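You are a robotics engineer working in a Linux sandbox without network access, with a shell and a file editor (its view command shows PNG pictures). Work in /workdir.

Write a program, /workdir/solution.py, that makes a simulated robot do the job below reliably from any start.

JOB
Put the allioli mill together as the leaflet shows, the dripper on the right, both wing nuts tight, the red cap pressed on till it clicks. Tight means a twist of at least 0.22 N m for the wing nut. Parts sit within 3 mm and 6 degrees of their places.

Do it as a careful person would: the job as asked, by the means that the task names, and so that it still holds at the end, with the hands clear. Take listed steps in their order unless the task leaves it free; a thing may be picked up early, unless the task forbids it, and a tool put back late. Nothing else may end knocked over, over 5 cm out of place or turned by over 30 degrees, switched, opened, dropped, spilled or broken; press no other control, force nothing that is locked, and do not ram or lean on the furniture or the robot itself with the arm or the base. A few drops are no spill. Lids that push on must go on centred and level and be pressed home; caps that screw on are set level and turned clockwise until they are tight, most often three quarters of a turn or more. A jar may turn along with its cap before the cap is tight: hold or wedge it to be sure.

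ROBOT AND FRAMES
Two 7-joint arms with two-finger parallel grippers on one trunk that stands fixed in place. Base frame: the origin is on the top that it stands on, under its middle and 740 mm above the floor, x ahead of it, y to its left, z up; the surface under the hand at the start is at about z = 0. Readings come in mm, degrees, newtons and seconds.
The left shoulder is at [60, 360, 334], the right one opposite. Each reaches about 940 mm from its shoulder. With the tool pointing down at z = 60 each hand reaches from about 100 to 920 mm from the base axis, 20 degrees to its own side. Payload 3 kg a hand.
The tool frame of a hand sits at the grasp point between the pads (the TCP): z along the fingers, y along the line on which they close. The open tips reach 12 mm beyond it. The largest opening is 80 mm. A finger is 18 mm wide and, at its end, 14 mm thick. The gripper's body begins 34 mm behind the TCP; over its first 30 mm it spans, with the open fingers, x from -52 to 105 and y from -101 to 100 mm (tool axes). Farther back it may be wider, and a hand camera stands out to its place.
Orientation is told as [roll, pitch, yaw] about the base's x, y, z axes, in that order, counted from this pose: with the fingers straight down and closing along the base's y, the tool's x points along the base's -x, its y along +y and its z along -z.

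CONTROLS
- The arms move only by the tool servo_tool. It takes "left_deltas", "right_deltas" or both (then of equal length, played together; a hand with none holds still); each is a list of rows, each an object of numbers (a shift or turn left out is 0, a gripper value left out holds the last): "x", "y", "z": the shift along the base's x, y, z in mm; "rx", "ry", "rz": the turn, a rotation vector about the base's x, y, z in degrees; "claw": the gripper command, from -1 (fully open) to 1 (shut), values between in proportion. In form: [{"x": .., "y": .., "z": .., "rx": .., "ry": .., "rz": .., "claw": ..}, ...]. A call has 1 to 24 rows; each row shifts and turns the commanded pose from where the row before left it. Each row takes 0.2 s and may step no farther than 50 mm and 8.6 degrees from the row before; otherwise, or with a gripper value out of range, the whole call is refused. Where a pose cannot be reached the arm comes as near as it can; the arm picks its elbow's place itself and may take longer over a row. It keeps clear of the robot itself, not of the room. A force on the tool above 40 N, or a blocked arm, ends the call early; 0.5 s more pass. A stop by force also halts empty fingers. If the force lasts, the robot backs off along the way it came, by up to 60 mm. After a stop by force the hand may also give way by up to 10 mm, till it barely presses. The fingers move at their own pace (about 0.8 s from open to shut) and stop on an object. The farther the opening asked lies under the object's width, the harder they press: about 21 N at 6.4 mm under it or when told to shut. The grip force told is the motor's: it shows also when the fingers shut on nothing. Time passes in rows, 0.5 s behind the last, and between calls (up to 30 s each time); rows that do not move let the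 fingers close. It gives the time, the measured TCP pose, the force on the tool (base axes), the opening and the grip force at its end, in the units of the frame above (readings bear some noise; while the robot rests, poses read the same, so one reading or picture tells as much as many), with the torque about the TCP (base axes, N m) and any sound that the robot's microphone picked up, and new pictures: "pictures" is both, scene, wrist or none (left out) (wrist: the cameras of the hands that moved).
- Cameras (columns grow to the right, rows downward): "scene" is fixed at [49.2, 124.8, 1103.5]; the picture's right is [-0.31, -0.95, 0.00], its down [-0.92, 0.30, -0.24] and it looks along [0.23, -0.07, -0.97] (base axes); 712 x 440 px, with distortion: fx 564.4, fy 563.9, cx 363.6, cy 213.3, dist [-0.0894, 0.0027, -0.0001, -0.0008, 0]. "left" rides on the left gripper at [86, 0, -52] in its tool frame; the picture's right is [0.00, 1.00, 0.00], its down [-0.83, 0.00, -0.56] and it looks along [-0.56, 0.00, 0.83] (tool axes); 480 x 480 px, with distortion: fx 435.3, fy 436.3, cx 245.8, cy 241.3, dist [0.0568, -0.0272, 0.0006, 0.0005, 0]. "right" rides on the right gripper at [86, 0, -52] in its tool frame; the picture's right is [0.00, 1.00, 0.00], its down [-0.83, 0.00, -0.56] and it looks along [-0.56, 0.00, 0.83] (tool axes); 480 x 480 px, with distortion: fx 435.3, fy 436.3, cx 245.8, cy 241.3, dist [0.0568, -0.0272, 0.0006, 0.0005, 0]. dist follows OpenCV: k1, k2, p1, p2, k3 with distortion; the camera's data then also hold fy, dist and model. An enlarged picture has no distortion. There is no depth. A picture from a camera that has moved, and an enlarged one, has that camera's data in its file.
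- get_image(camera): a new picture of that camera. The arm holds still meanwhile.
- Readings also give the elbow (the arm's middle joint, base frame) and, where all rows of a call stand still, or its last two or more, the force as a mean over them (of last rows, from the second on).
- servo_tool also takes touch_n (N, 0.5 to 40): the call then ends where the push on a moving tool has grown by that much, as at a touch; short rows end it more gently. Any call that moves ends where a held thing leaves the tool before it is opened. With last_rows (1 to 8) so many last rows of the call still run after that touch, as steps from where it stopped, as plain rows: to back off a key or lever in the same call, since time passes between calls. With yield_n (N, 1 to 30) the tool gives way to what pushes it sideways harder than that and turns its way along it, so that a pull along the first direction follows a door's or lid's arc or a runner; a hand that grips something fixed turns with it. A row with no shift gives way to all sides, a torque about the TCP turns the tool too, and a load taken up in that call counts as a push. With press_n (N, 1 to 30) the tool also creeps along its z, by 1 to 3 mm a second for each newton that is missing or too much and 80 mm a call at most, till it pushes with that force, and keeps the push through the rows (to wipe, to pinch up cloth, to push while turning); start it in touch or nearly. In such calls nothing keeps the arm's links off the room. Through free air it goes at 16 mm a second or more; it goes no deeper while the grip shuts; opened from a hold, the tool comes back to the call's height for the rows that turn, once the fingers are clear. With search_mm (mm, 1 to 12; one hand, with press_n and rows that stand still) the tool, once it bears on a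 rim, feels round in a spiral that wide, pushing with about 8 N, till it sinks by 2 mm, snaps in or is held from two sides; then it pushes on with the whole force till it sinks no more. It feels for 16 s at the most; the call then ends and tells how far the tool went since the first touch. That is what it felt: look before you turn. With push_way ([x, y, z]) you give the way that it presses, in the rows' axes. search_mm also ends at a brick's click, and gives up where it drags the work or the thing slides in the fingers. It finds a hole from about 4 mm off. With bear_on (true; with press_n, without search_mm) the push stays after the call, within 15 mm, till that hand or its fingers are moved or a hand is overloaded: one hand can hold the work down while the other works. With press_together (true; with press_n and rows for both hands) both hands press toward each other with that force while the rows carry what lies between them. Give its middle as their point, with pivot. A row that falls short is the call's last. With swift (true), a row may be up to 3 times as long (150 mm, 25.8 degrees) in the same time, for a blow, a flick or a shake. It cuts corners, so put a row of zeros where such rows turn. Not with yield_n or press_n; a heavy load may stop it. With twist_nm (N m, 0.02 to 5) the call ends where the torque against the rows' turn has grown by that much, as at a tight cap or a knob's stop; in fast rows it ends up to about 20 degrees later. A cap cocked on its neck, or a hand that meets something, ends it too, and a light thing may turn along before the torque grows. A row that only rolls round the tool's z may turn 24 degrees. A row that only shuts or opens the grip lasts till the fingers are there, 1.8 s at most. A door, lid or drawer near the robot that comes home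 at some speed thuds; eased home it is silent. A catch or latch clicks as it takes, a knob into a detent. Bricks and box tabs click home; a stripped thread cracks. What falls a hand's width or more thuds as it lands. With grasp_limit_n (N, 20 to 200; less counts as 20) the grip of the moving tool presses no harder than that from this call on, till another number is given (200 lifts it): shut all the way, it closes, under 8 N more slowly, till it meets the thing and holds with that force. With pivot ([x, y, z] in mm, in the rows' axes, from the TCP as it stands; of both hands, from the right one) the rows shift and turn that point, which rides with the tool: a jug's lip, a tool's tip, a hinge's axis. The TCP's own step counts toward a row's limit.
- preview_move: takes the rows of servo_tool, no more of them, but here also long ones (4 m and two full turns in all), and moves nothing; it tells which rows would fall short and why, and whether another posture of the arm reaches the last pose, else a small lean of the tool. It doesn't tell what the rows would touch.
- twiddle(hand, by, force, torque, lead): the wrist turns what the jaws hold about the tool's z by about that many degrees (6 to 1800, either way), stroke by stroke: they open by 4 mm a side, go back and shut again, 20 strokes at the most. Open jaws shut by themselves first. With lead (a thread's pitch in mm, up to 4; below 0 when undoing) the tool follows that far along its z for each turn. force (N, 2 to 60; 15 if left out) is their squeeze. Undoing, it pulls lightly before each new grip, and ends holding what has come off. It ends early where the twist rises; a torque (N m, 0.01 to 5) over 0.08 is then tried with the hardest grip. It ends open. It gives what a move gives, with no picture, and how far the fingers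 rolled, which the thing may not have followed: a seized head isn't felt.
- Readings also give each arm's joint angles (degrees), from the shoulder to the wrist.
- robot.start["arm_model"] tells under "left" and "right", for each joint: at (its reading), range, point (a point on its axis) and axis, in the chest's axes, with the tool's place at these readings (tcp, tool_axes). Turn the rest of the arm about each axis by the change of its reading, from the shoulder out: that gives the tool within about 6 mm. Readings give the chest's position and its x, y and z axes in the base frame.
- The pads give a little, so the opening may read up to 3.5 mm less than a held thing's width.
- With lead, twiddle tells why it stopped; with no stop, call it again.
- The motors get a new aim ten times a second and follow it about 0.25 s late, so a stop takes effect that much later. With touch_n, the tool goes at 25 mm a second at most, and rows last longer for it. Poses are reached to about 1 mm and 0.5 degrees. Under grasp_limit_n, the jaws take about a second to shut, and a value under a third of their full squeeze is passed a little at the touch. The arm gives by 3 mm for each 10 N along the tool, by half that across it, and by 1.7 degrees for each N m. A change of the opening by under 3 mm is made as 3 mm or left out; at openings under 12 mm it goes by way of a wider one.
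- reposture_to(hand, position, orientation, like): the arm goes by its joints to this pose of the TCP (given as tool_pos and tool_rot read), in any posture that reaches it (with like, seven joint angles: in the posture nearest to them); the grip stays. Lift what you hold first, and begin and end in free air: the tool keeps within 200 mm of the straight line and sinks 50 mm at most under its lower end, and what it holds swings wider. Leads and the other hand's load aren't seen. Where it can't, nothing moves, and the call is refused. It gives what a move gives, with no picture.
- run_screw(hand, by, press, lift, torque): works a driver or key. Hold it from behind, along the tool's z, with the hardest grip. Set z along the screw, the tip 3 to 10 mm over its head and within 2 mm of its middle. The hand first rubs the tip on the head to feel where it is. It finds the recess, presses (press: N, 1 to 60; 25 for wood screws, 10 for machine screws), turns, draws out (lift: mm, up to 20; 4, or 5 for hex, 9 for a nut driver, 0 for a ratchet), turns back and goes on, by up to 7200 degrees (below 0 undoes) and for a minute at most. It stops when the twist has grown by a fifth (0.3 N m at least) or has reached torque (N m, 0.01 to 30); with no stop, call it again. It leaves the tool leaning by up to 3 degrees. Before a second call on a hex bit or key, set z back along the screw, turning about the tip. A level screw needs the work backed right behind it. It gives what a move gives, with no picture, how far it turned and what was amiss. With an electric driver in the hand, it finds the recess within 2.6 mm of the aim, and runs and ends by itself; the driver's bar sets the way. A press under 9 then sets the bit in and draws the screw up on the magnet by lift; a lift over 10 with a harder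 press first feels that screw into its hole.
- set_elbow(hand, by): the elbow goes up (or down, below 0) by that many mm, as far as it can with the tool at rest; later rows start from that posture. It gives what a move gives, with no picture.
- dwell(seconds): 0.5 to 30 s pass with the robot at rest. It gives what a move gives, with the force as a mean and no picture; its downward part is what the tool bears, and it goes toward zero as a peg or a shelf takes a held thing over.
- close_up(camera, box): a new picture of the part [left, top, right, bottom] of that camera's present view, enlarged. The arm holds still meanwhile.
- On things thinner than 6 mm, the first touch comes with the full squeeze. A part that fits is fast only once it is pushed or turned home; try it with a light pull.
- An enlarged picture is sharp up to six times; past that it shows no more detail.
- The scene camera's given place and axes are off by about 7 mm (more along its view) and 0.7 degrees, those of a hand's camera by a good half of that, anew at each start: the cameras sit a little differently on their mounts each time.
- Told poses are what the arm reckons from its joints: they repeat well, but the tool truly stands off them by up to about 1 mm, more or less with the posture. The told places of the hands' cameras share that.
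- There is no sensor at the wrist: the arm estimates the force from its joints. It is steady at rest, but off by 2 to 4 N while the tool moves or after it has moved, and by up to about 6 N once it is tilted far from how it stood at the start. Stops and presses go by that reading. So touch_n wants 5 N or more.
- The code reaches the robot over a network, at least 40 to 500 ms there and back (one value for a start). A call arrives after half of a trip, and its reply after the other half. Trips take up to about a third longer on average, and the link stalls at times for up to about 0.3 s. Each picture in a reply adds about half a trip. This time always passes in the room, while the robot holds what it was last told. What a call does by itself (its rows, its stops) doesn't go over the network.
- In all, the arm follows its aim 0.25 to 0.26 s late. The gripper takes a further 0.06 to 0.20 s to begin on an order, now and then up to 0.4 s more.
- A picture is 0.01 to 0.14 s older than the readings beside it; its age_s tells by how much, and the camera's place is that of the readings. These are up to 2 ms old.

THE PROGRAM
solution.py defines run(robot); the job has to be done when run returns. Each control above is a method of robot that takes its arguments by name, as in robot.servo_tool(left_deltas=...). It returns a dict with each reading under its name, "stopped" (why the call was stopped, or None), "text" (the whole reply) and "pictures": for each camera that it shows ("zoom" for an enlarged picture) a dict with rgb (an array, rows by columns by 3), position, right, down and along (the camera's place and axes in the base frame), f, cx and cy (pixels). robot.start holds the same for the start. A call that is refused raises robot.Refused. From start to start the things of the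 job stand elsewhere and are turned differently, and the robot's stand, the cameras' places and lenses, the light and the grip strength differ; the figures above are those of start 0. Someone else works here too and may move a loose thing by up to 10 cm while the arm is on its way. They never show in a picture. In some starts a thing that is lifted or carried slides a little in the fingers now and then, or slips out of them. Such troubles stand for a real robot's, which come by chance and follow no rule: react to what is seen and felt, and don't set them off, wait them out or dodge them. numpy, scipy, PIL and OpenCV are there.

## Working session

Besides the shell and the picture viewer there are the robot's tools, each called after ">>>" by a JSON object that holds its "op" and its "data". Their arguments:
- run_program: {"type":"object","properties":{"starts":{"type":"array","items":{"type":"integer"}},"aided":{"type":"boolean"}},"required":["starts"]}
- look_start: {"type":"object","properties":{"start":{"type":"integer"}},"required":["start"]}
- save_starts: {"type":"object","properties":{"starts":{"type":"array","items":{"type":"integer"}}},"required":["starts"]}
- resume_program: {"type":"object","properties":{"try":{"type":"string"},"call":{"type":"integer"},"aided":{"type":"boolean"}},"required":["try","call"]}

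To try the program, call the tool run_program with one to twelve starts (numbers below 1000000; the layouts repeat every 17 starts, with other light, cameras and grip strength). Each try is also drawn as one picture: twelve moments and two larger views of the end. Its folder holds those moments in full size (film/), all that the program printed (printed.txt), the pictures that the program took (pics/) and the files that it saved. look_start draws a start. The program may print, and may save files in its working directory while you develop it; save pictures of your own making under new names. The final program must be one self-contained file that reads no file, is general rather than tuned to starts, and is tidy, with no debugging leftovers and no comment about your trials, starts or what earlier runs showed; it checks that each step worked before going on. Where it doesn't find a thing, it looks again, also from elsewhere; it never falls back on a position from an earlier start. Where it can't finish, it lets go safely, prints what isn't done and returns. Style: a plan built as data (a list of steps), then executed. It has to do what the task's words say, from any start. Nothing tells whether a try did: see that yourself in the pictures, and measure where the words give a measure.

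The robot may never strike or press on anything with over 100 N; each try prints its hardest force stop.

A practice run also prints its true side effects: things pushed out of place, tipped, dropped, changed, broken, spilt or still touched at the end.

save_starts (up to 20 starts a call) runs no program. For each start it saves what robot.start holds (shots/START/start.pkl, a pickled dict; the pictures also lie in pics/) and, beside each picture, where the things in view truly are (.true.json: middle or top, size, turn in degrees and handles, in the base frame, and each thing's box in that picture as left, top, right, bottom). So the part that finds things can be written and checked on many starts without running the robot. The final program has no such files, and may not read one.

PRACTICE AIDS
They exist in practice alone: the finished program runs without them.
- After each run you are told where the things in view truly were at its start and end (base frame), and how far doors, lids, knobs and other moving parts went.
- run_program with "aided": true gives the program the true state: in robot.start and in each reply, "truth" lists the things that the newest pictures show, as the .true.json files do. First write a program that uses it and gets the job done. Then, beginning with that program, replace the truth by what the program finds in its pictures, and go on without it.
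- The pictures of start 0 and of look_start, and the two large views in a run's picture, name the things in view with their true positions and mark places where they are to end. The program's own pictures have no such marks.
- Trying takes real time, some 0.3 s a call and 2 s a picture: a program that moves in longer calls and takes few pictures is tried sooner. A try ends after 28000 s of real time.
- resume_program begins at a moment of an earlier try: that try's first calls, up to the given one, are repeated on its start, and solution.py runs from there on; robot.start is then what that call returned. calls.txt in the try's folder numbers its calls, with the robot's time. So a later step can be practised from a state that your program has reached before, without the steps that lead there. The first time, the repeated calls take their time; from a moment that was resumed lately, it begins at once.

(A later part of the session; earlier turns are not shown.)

View /tmp/m0.png

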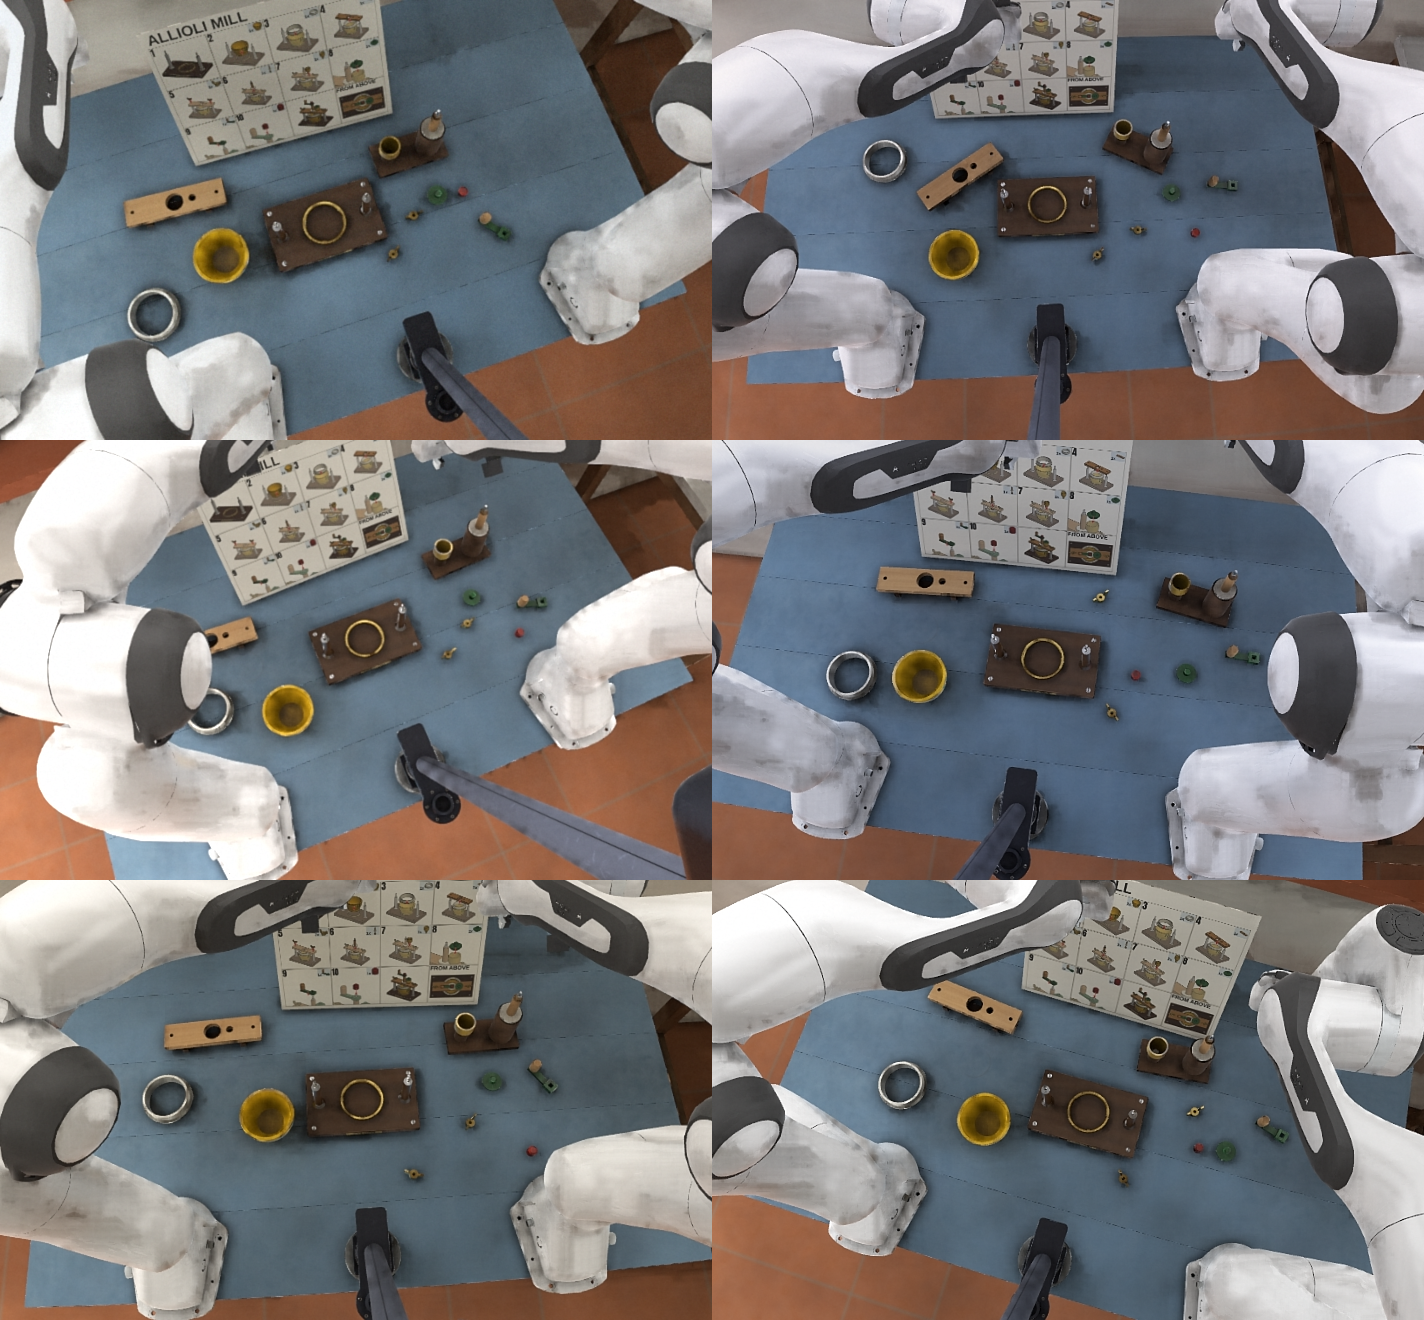

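View /tmp/m1.png

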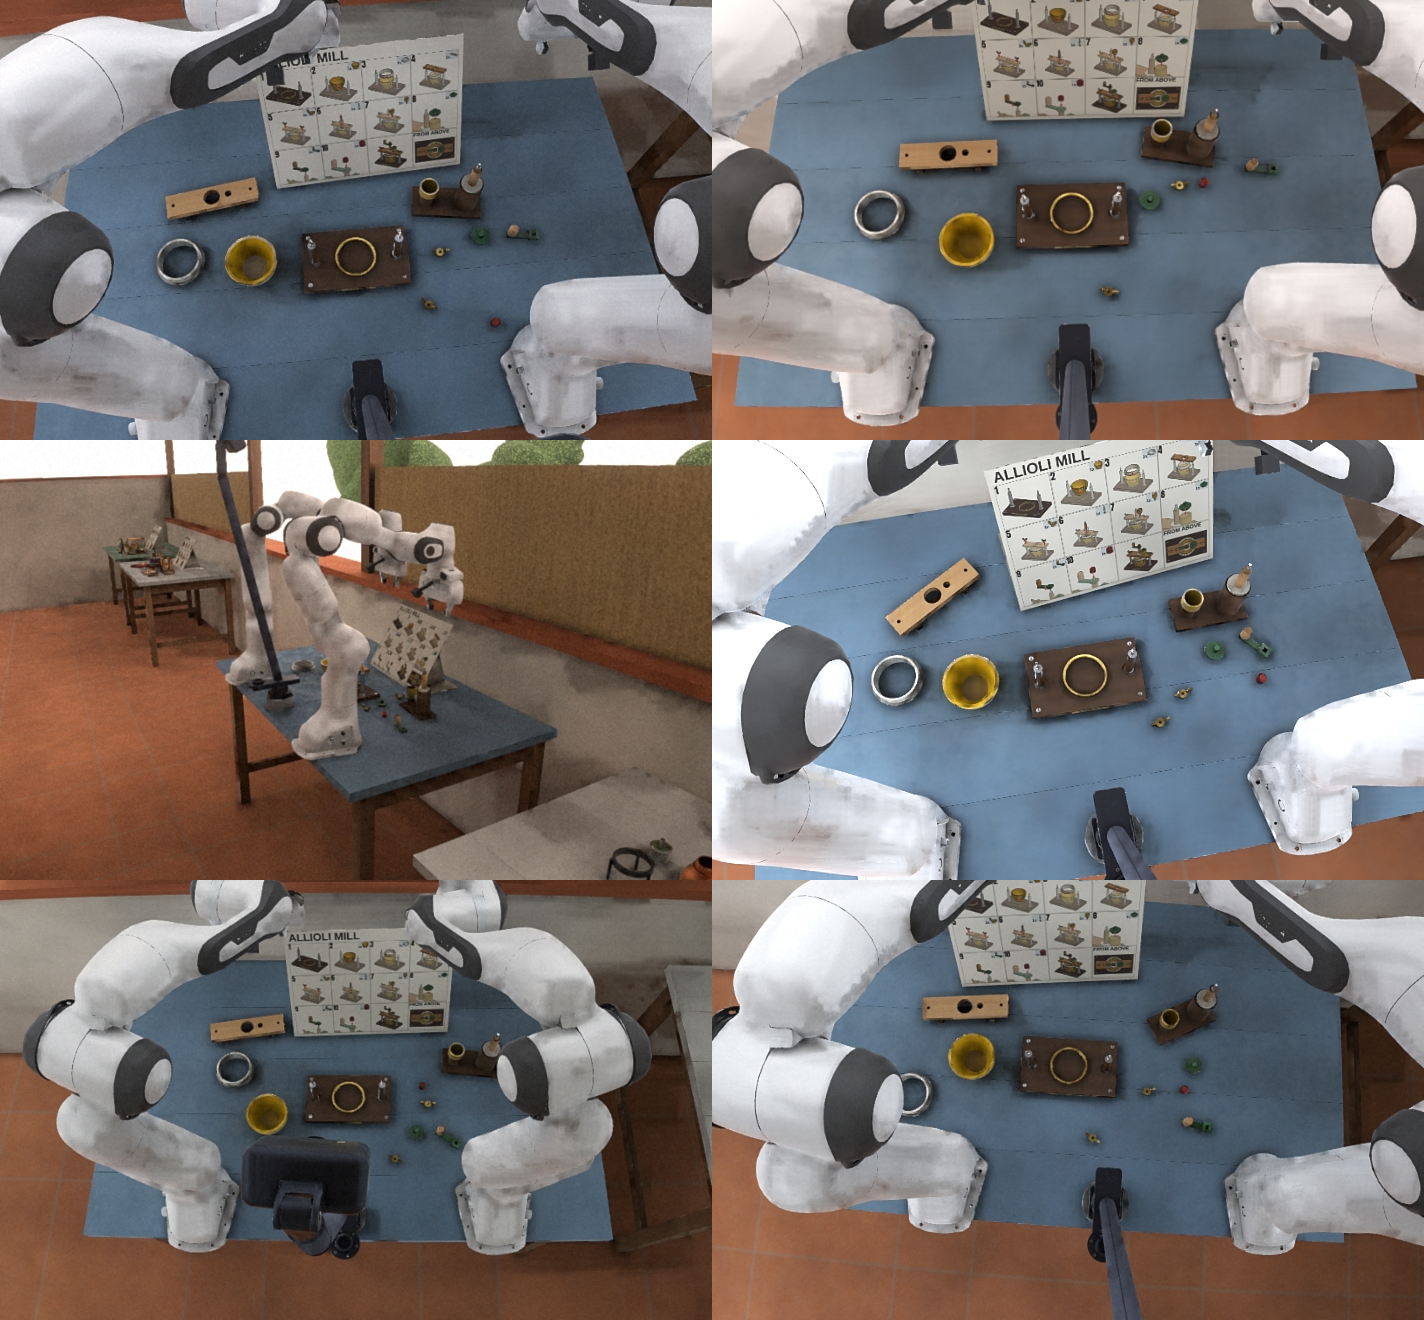

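View /tmp/m2.png

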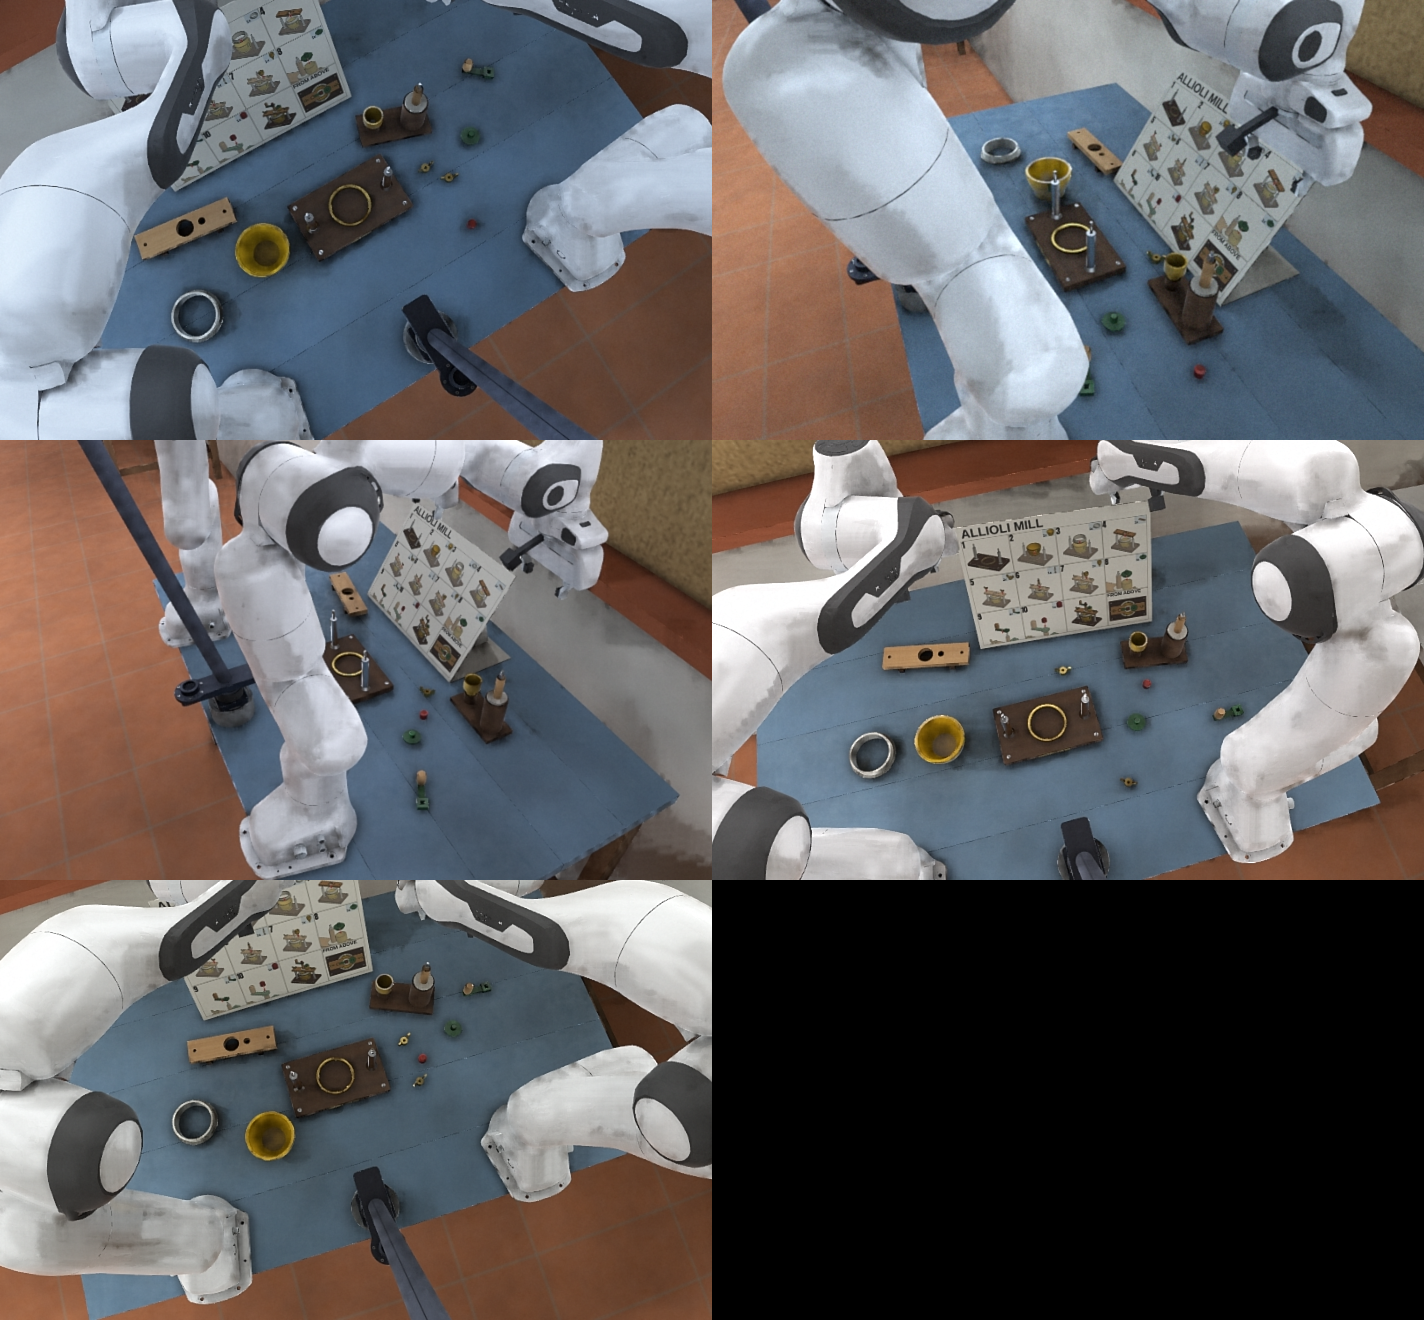

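```bash
mkdir -p /workdir/dev && cd /workdir && cat > dev/explore_lib.py <<'EOF'
import numpy as np, cv2, pickle, json
from scipy.spatial.transform import Rotation as Rot
R0 = np.diag([-1.0, 1.0, -1.0])
def rot_of(rpy): return Rot.from_euler('xyz', rpy, degrees=True).as_matrix() @ R0
def rpy_of(R): return Rot.from_matrix(R @ R0.T).as_euler('xyz', degrees=True)
class H:
    def __init__(s, robot):
        s.r = robot; s.last = robot.start; s.n = 0
    def pose(s, h):
        return np.array(s.last[h+'_tool_pos'], float), rot_of(s.last[h+'_tool_rot'])
    def rows(s, h, p, R, step=40, astep=8, claw=None):
        p0, Rr = s.pose(h)
        d = np.array(p, float) - p0
        rv = Rot.from_matrix(R @ Rr.T).as_rotvec(degrees=True)
        n = int(max(1, np.ceil(np.linalg.norm(d)/step), np.ceil(np.linalg.norm(rv)/astep)))
        row = dict(zip(['x','y','z','rx','ry','rz'], [float(v) for v in np.r_[d, rv]/n]))
        if claw is not None: row['claw'] = claw
        return [dict(row) for _ in range(n)]
    def go(s, h, p, R=None, step=40, astep=8, claw=None, **kw):
        if R is None: R = s.pose(h)[1]
        rows = s.rows(h, p, R, step, astep, claw)
        while rows:
            s.last = s.r.servo_tool(**{h+'_deltas': rows[:24]}, **kw)
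            rows = rows[24:]
            if s.last['stopped']: print('STOP', s.last['stopped']); break
        return s.last
    def save(s, name, rep):
        pickle.dump(rep, open(name+'.pkl','wb'))
    def shot(s, cam, name):
        rep = s.r.get_image(camera=cam)
        s.save(name, rep); return rep
    def zoom(s, cam, box, name):
        rep = s.r.close_up(camera=cam, box=box)
        s.save(name, rep); return rep
def Ryaw(yaw, pitch=0, roll=0):
    return Rot.from_euler('z', yaw, degrees=True).as_matrix() @ rot_of([roll, pitch, 0])
EOF
cat dev/explore_lib.py > solution.py; cat >> solution.py <<'EOF'
def run(robot):
    h = H(robot)
    r = h.zoom('scene', [130,0,400,170], 'z0')
    print(r['text']); print({k:(v if k!='rgb' else v.shape) for k,v in r['pictures']['zoom'].items()})
    print(r.keys())
    h.go('left', [450, 434, 402])
    r = h.go('left', [420, 101, 330], Ryaw(0, -20))
    print(r['text'])
    h.shot('left','l0')
    for i,(a,b) in enumerate([(0,0),(160,0),(320,0),(0,160),(160,160),(320,160),(0,320),(160,320),(320,320)]):
        h.zoom('left',[a,b,a+160,b+160],'lz%d'%i)
EOF
```

```text
(no output)
```

>>> {"op": "run_program", "data": {"starts": [0], "aided": true}}

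```text
start 0: the program ran to its end; ended at 5 s after 13 calls; force stops 0; side effects: none; picture: runs/002_start0/film.png
truly, at the start (base frame, mm): small yellow mortar middle [292.0, 303.0, 31.0], turned -114.0 degrees; splash ring middle [233.0, 465.0, 13.0], turned -101.0 degrees; mill bridge middle [431.0, 369.0, 21.0], turned -94.0 degrees; amber oil dripper middle [392.0, -64.0, 47.0], turned -89.0 degrees; dripper lid middle [287.0, -132.0, 12.0], turned -102.0 degrees; beater middle [393.0, -149.0, 97.0], turned -89.0 degrees; green crank middle [190.0, -218.0, 20.0], turned -143.0 degrees; wing nut middle [262.0, -73.0, 11.0], turned -87.0 degrees; wing nut middle [201.0, -9.0, 11.0], turned -55.0 degrees; red hub cap middle [277.0, -184.0, 9.0], turned -87.0 degrees; allioli mill leaflet middle [588.0, 101.0, 133.0], turned -92.0 degrees; bridge rest middle [431.0, 369.0, 7.0], turned -94.0 degrees; beater holder middle [393.0, -109.0, 49.0], turned -89.0 degrees
truly, at the end (base frame, mm): small yellow mortar middle [292.0, 303.0, 31.0], turned -114.0 degrees; splash ring middle [233.0, 465.0, 13.0], turned -101.0 degrees; mill bridge middle [431.0, 369.0, 21.0], turned -94.0 degrees; amber oil dripper middle [392.0, -64.0, 47.0], turned -89.0 degrees; dripper lid middle [287.0, -132.0, 12.0], turned -102.0 degrees; beater middle [393.0, -149.0, 97.0], turned -89.0 degrees; green crank middle [190.0, -218.0, 20.0], turned -143.0 degrees; wing nut middle [262.0, -73.0, 11.0], turned -87.0 degrees; wing nut middle [201.0, -9.0, 11.0], turned -55.0 degrees; red hub cap middle [277.0, -184.0, 9.0], turned -87.0 degrees; allioli mill leaflet middle [588.0, 101.0, 133.0], turned -92.0 degrees; beater holder middle [393.0, -109.0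, 49.0], turned -89.0 degrees; bridge rest middle [431.0, 369.0, 7.0], turned -94.0 degrees
2.51 times; it has an f, cx and cy of its own
{'position': array([  49.2,  124.8, 1103.5]), 'right': array([-0.3115, -0.9503,  0.    ]), 'down': array([-0.9227,  0.3024, -0.2391]), 'along': array([ 0.2272, -0.0745, -0.971 ]), 'f': 1416.5, 'cx': 611.1, 'cy': 551.4, 'age_s': 0.05, 'rgb': (443, 712, 3)}
dict_keys(['stopped', 'text', '2.51 times; it has an f, cx and cy of its own', 'truth', 'pictures'])
t: 3.8
left_tool_pos: [419.2, 100.7, 330.2]
left_tool_rot: [0.1, -19.8, -0.1]
left_ft_force: [-1.9, 0.8, -1.1]
left_moment: [0.06, -0.13, 0.0]
left_opening: 80.0
left_grasp_force: 0.0
left_joint angles: [4.3, -30.3, 34.4, 149.9, 7.2, 39.9, 32.2]
left_elbow: [-43.9, 320.9, 641.0]
right_tool_pos: [612.0, -133.6, 388.1]
right_tool_rot: [0.0, 0.0, 0.1]
right_ft_force: [0.6, 1.0, -0.2]
right_moment: [-0.2, 0.03, 0.03]
right_opening: 80.0
right_grasp_force: 0.0
right_joint angles: [17.7, 6.6, 4.8, 101.9, -0.6, 71.5, 22.6]
right_elbow: [170.0, -318.0, 637.8]
left joints allow a turn about the tool's z of: [290.0, -120.0]
chest position: [0.0, -0.0, 334.2]
chest axes: [[1.0, -0.0001, 0.0], [0.0001, 1.0, 0.0], [0.0, 0.0, 1.0]]
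```

```bash
cd /workdir && ls -R runs | head -80; cat runs/002_start0/calls.txt
```

```text
runs:
002_start0

runs/002_start0:
calls.txt
film
film.png
l0.pkl
lz0.pkl
lz1.pkl
lz2.pkl
lz3.pkl
lz4.pkl
lz5.pkl
lz6.pkl
lz7.pkl
lz8.pkl
pics
printed.txt
solution.py
z0.pkl

runs/002_start0/film:
00_0s.png
01_0s.png
02_0s.png
03_5s.png
04_5s.png
05_5s.png
06_5s.png
07_5s.png
08_5s.png
09_5s.png
10_5s.png
11_5s.png

runs/002_start0/pics:
000_left.json
000_left.png
000_right.json
000_right.png
000_scene.json
000_scene.png
001_zoom.json
001_zoom.png
004_left.json
004_left.png
005_zoom.json
005_zoom.png
006_zoom.json
006_zoom.png
007_zoom.json
007_zoom.png
008_zoom.json
008_zoom.png
009_zoom.json
009_zoom.png
010_zoom.json
010_zoom.png
011_zoom.json
011_zoom.png
012_zoom.json
012_zoom.png
013_zoom.json
013_zoom.png
1 0.1 s close_up
2 1.2 s servo_tool
3 3.8 s servo_tool
4 3.9 s get_image
5 4.0 s close_up
6 4.1 s close_up
7 4.3 s close_up
8 4.4 s close_up
9 4.5 s close_up
10 4.7 s close_up
11 4.8 s close_up
12 5.0 s close_up
13 5.1 s close_up
```

```bash
cd /workdir && python3 -c "
from PIL import Image
ims=[Image.open('runs/002_start0/pics/%03d_zoom.png'%i) for i in range(5,14)]
print(ims[0].size)
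W=Image.new('RGB',(1440,1440))
for j,i in enumerate(ims): W.paste(i,((j%3)*480,(j//3)*480))
W.rotate(180).save('/tmp/m.png')
"
```

```text
(480, 480)
```

View /tmp/m.png

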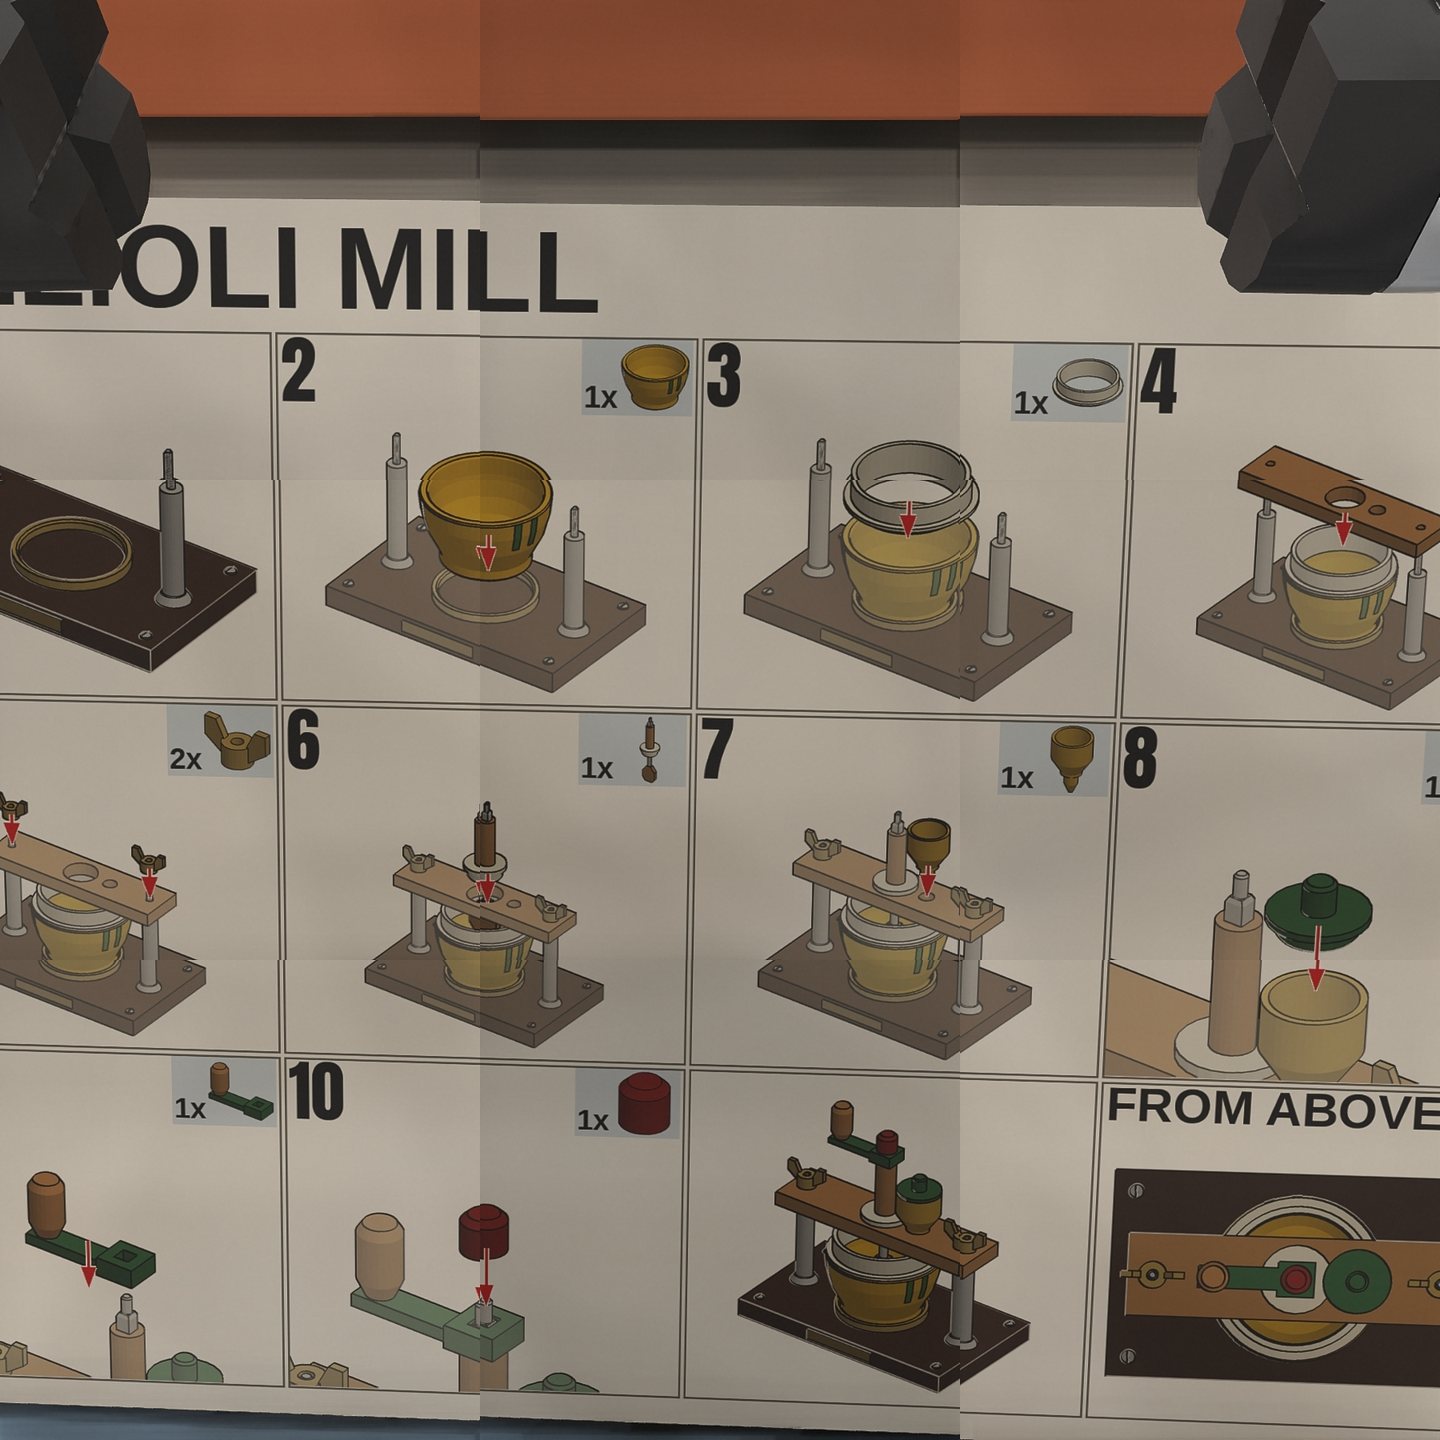

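View /workdir/runs/002_start0/film.png

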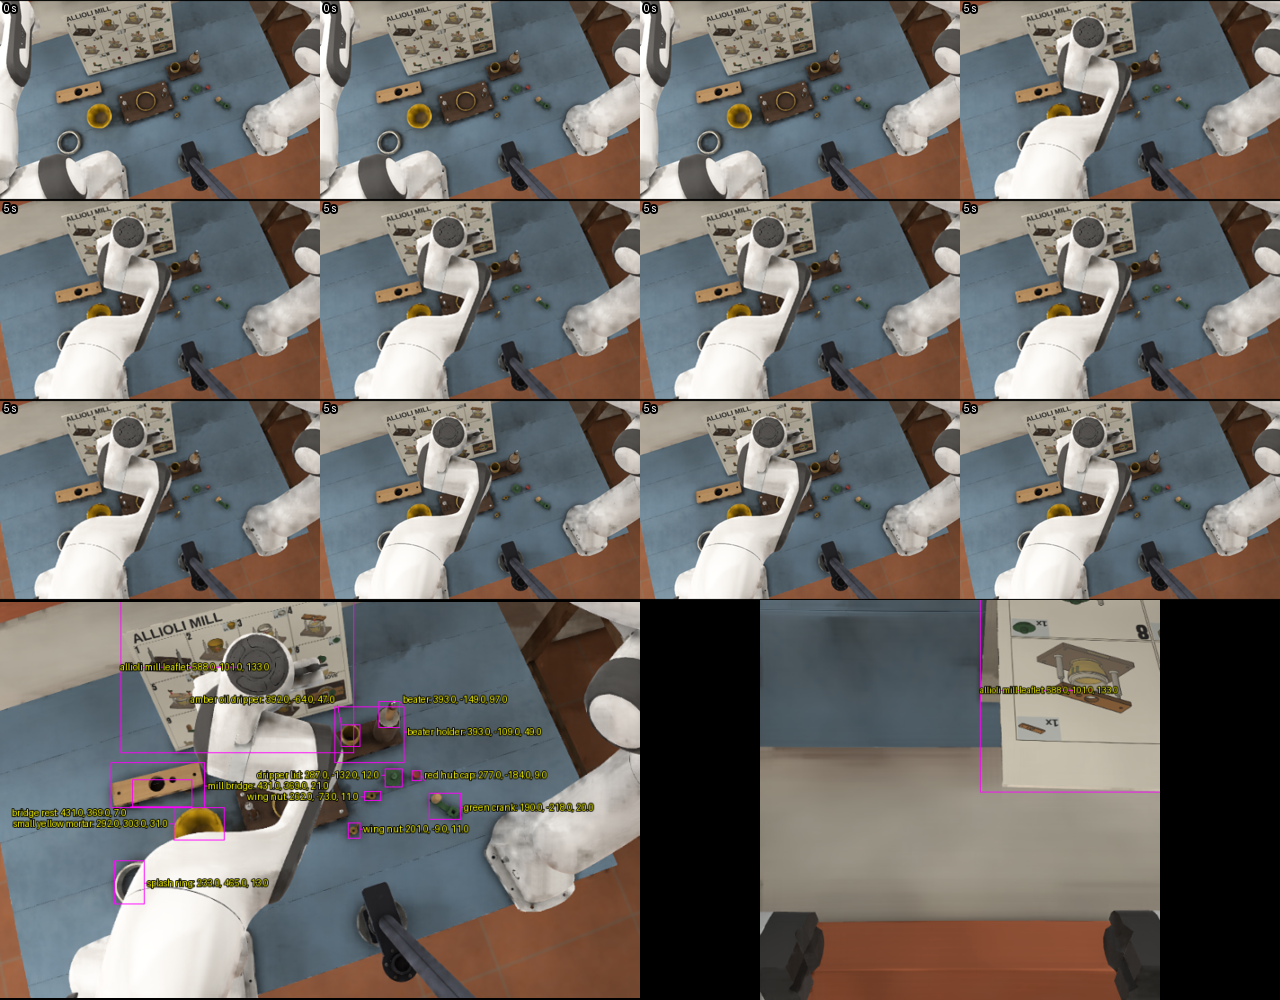

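```bash
cd /workdir && cat >> dev/explore_lib.py <<'EOF'
def camlook(h, hand, target, dist, yaw, elev, **kw):
    """put the hand camera at dist from target, looking along heading yaw, elev degrees below the horizon"""
    pitch = elev - 56.0   # tool pitch 0 -> camera looks 56 deg below horizon
    R = Ryaw(yaw, pitch)
    along = R @ np.array([-0.56,0,0.8285])
    cam = np.array(target,float) - dist*along
    p = cam - R @ np.array([86,0,-52.])
    return h.go(hand, p, R, **kw)
EOF
cat dev/explore_lib.py > solution.py; cat >> solution.py <<'EOF'
def run(robot):
    h = H(robot)
    h.go('left', [450, 434, 402])
    r = h.go('left', [400, 101, 330], Ryaw(0, -15))
    r = camlook(h,'left',[530,0,60],260,0,45)
    h.shot('left','l0')
    h.zoom('left',[20,120,260,360],'lz0')
    h.zoom('left',[220,120,460,360],'lz1')
    h.go('left', [400, 200, 330], Ryaw(0, 0))
    for i,(t,d,y,e) in enumerate([([330,105,30],330,-10,85),([330,105,30],330,-40,55),([292,303,30],250,0,85),([292,303,30],220,-60,45),([292,303,30],220,60,45),([233,465,13],220,60,45),([431,369,20],250,0,85),([431,369,20],250,0,45)]):
        r = camlook(h,'left',t,d,y,e)
        print(i, r['left_tool_pos'], r['left_tool_rot'], r['left_joint angles'])
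        h.shot('left','a%d'%i)
        h.zoom('left',[120,120,360,360],'az%d'%i)
    h.go('left', [400, 400, 330], Ryaw(0, 0))
    h.go('right', [400, -200, 390], Ryaw(0, 0))
    for i,(t,d,y,e) in enumerate([([393,-109,90],300,0,85),([393,-109,90],300,20,40),([280,-150,10],200,30,80),([280,-150,10],200,40,45),([262,-73,10],170,40,45),([190,-218,15],200,60,80),([190,-218,15],200,90,50)]):
        r = camlook(h,'right',t,d,y,e)
        print(i, r['right_tool_pos'], r['right_tool_rot'], r['right_joint angles'])
        h.shot('right','b%d'%i)
        h.zoom('right',[120,120,360,360],'bz%d'%i)
EOF
```

```text
(no output)
```

>>> {"op": "run_program", "data": {"starts": [0], "aided": true}}

```text
start 0: the program ran to its end; ended at 37 s after 54 calls; force stops 0; side effects: none; picture: runs/003_start0/film.png
truly, at the start (base frame, mm): small yellow mortar middle [292.0, 303.0, 31.0], turned -114.0 degrees; splash ring middle [233.0, 465.0, 13.0], turned -101.0 degrees; mill bridge middle [431.0, 369.0, 21.0], turned -94.0 degrees; amber oil dripper middle [392.0, -64.0, 47.0], turned -89.0 degrees; dripper lid middle [287.0, -132.0, 12.0], turned -102.0 degrees; beater middle [393.0, -149.0, 97.0], turned -89.0 degrees; green crank middle [190.0, -218.0, 20.0], turned -143.0 degrees; wing nut middle [262.0, -73.0, 11.0], turned -87.0 degrees; wing nut middle [201.0, -9.0, 11.0], turned -55.0 degrees; red hub cap middle [277.0, -184.0, 9.0], turned -87.0 degrees; allioli mill leaflet middle [588.0, 101.0, 133.0], turned -92.0 degrees; bridge rest middle [431.0, 369.0, 7.0], turned -94.0 degrees; beater holder middle [393.0, -109.0, 49.0], turned -89.0 degrees
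truly, at the end (base frame, mm): small yellow mortar middle [292.0, 303.0, 31.0], turned -114.0 degrees; splash ring middle [233.0, 465.0, 13.0], turned -101.0 degrees; mill bridge middle [431.0, 369.0, 21.0], turned -94.0 degrees; amber oil dripper middle [392.0, -64.0, 47.0], turned -89.0 degrees; dripper lid middle [287.0, -132.0, 12.0], turned -102.0 degrees; beater middle [393.0, -149.0, 97.0], turned -89.0 degrees; green crank middle [190.0, -218.0, 20.0], turned -143.0 degrees; wing nut middle [262.0, -73.0, 11.0], turned -87.0 degrees; wing nut middle [201.0, -9.0, 11.0], turned -55.0 degrees; red hub cap middle [277.0, -184.0, 9.0], turned -87.0 degrees; bridge rest middle [431.0, 369.0, 7.0], turned -94.0 degrees; beater holder middle [393.0, -109.0, 49.0], turned -89.0 degrees; allioli mill leaflet middle [588.0, 101.0, 133.0], turned -92.0 degrees
0 [350.5, 101.1, 271.1] [0.4, 29.1, -10.0] [2.9, -8.1, 32.2, 133.7, 15.5, 80.9, 17.5]
1 [251.7, 170.8, 249.1] [-0.1, -1.2, -40.2] [21.3, -53.8, 27.7, 172.7, 26.1, 59.2, -15.2]
2 [320.2, 303.9, 191.9] [0.2, 29.3, 0.2] [-10.1, -18.8, 20.1, 158.3, 10.6, 69.1, 1.2]
3 [289.2, 331.9, 169.6] [-5.3, 7.3, -33.3] [-44.7, -68.7, 68.0, 173.7, 60.5, 78.7, -70.0]
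4 [289.1, 331.7, 169.5] [-5.5, 7.4, -33.2] [-44.8, -68.6, 67.9, 173.6, 60.5, 78.7, -70.0]
5 [289.1, 331.7, 169.5] [-5.5, 7.4, -33.2] [-44.8, -68.6, 67.9, 173.6, 60.5, 78.7, -70.0]
6 [289.1, 331.7, 169.5] [-5.5, 7.4, -33.2] [-44.8, -68.6, 67.9, 173.6, 60.5, 78.7, -70.0]
7 [289.1, 331.7, 169.5] [-5.5, 7.4, -33.2] [-44.8, -68.6, 67.9, 173.6, 60.5, 78.7, -70.0]
0 [417.1, -108.6, 301.8] [-0.5, 29.2, 0.0] [21.9, -1.6, 7.1, 123.0, 13.5, 84.9, 24.6]
1 [268.2, -155.3, 256.1] [0.4, -16.2, 20.1] [-0.7, -83.4, 59.7, 173.5, 64.1, 71.2, -16.2]
2 [299.8, -138.2, 124.1] [0.1, 24.5, 30.2] [-46.3, -50.9, 92.3, 148.3, 53.6, 76.9, -31.3]
3 [256.9, -171.8, 118.7] [0.6, -4.0, 37.9] [-12.4, -66.3, 86.9, 173.8, 87.8, 64.4, -45.1]
4 [241.9, -88.6, 94.8] [0.0, -11.0, 39.6] [-10.5, -67.0, 98.5, 166.0, 99.9, 56.8, -38.5]
5 [201.4, -198.7, 130.5] [0.3, 23.8, 60.6] [-11.6, -64.1, 83.1, 168.0, 57.2, 79.8, -53.0]
6 [198.9, -214.1, 128.1] [1.7, 15.2, 69.3] [-5.4, -98.7, 91.4, 173.9, 78.3, 105.3, -71.2]
```

```bash
cd /workdir && cat > dev/mont.py <<'EOF'
import sys, pickle, numpy as np
from PIL import Image, ImageDraw
def load(p):
    if p.endswith('.pkl'):
        r=pickle.load(open(p,'rb')); pic=list(r['pictures'].values())[0]; return Image.fromarray(pic['rgb'])
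    return Image.open(p).convert('RGB')
def mont(paths, out, cols=3, rot=True, size=480):
    n=len(paths); rows=(n+cols-1)//cols
    W=Image.new('RGB',(size*min(cols,n),size*rows))
    for j,p in enumerate(paths):
        im=load(p)
        if rot and im.size[0]==im.size[1]: im=im.rotate(180)
        s=size/max(im.size); im=im.resize((int(im.size[0]*s),int(im.size[1]*s)),Image.LANCZOS)
        ImageDraw.Draw(im).text((3,3),p.split('/')[-1],fill=(255,255,0))
        W.paste(im,((j%cols)*size,(j//cols)*size))
    W.save(out)
if __name__=='__main__':
    a=sys.argv[1:]; size=480; cols=3
    while a[0].startswith('-'):
        if a[0]=='-s': size=int(a[1])
        if a[0]=='-c': cols=int(a[1])
        a=a[2:]
    mont(a,'/tmp/m.png',cols=cols,size=size)
EOF
cd runs/003_start0; grep -i stop printed.txt; python3 ../../dev/mont.py lz0.pkl lz1.pkl a0.pkl a1.pkl az2.pkl a3.pkl; cp /tmp/m.png /tmp/m1.png;  python3 ../../dev/mont.py b0.pkl bz0.pkl b1.pkl bz2.pkl bz3.pkl bz4.pkl bz5.pkl b6.pkl bz1.pkl
```

```text
(no output)
```

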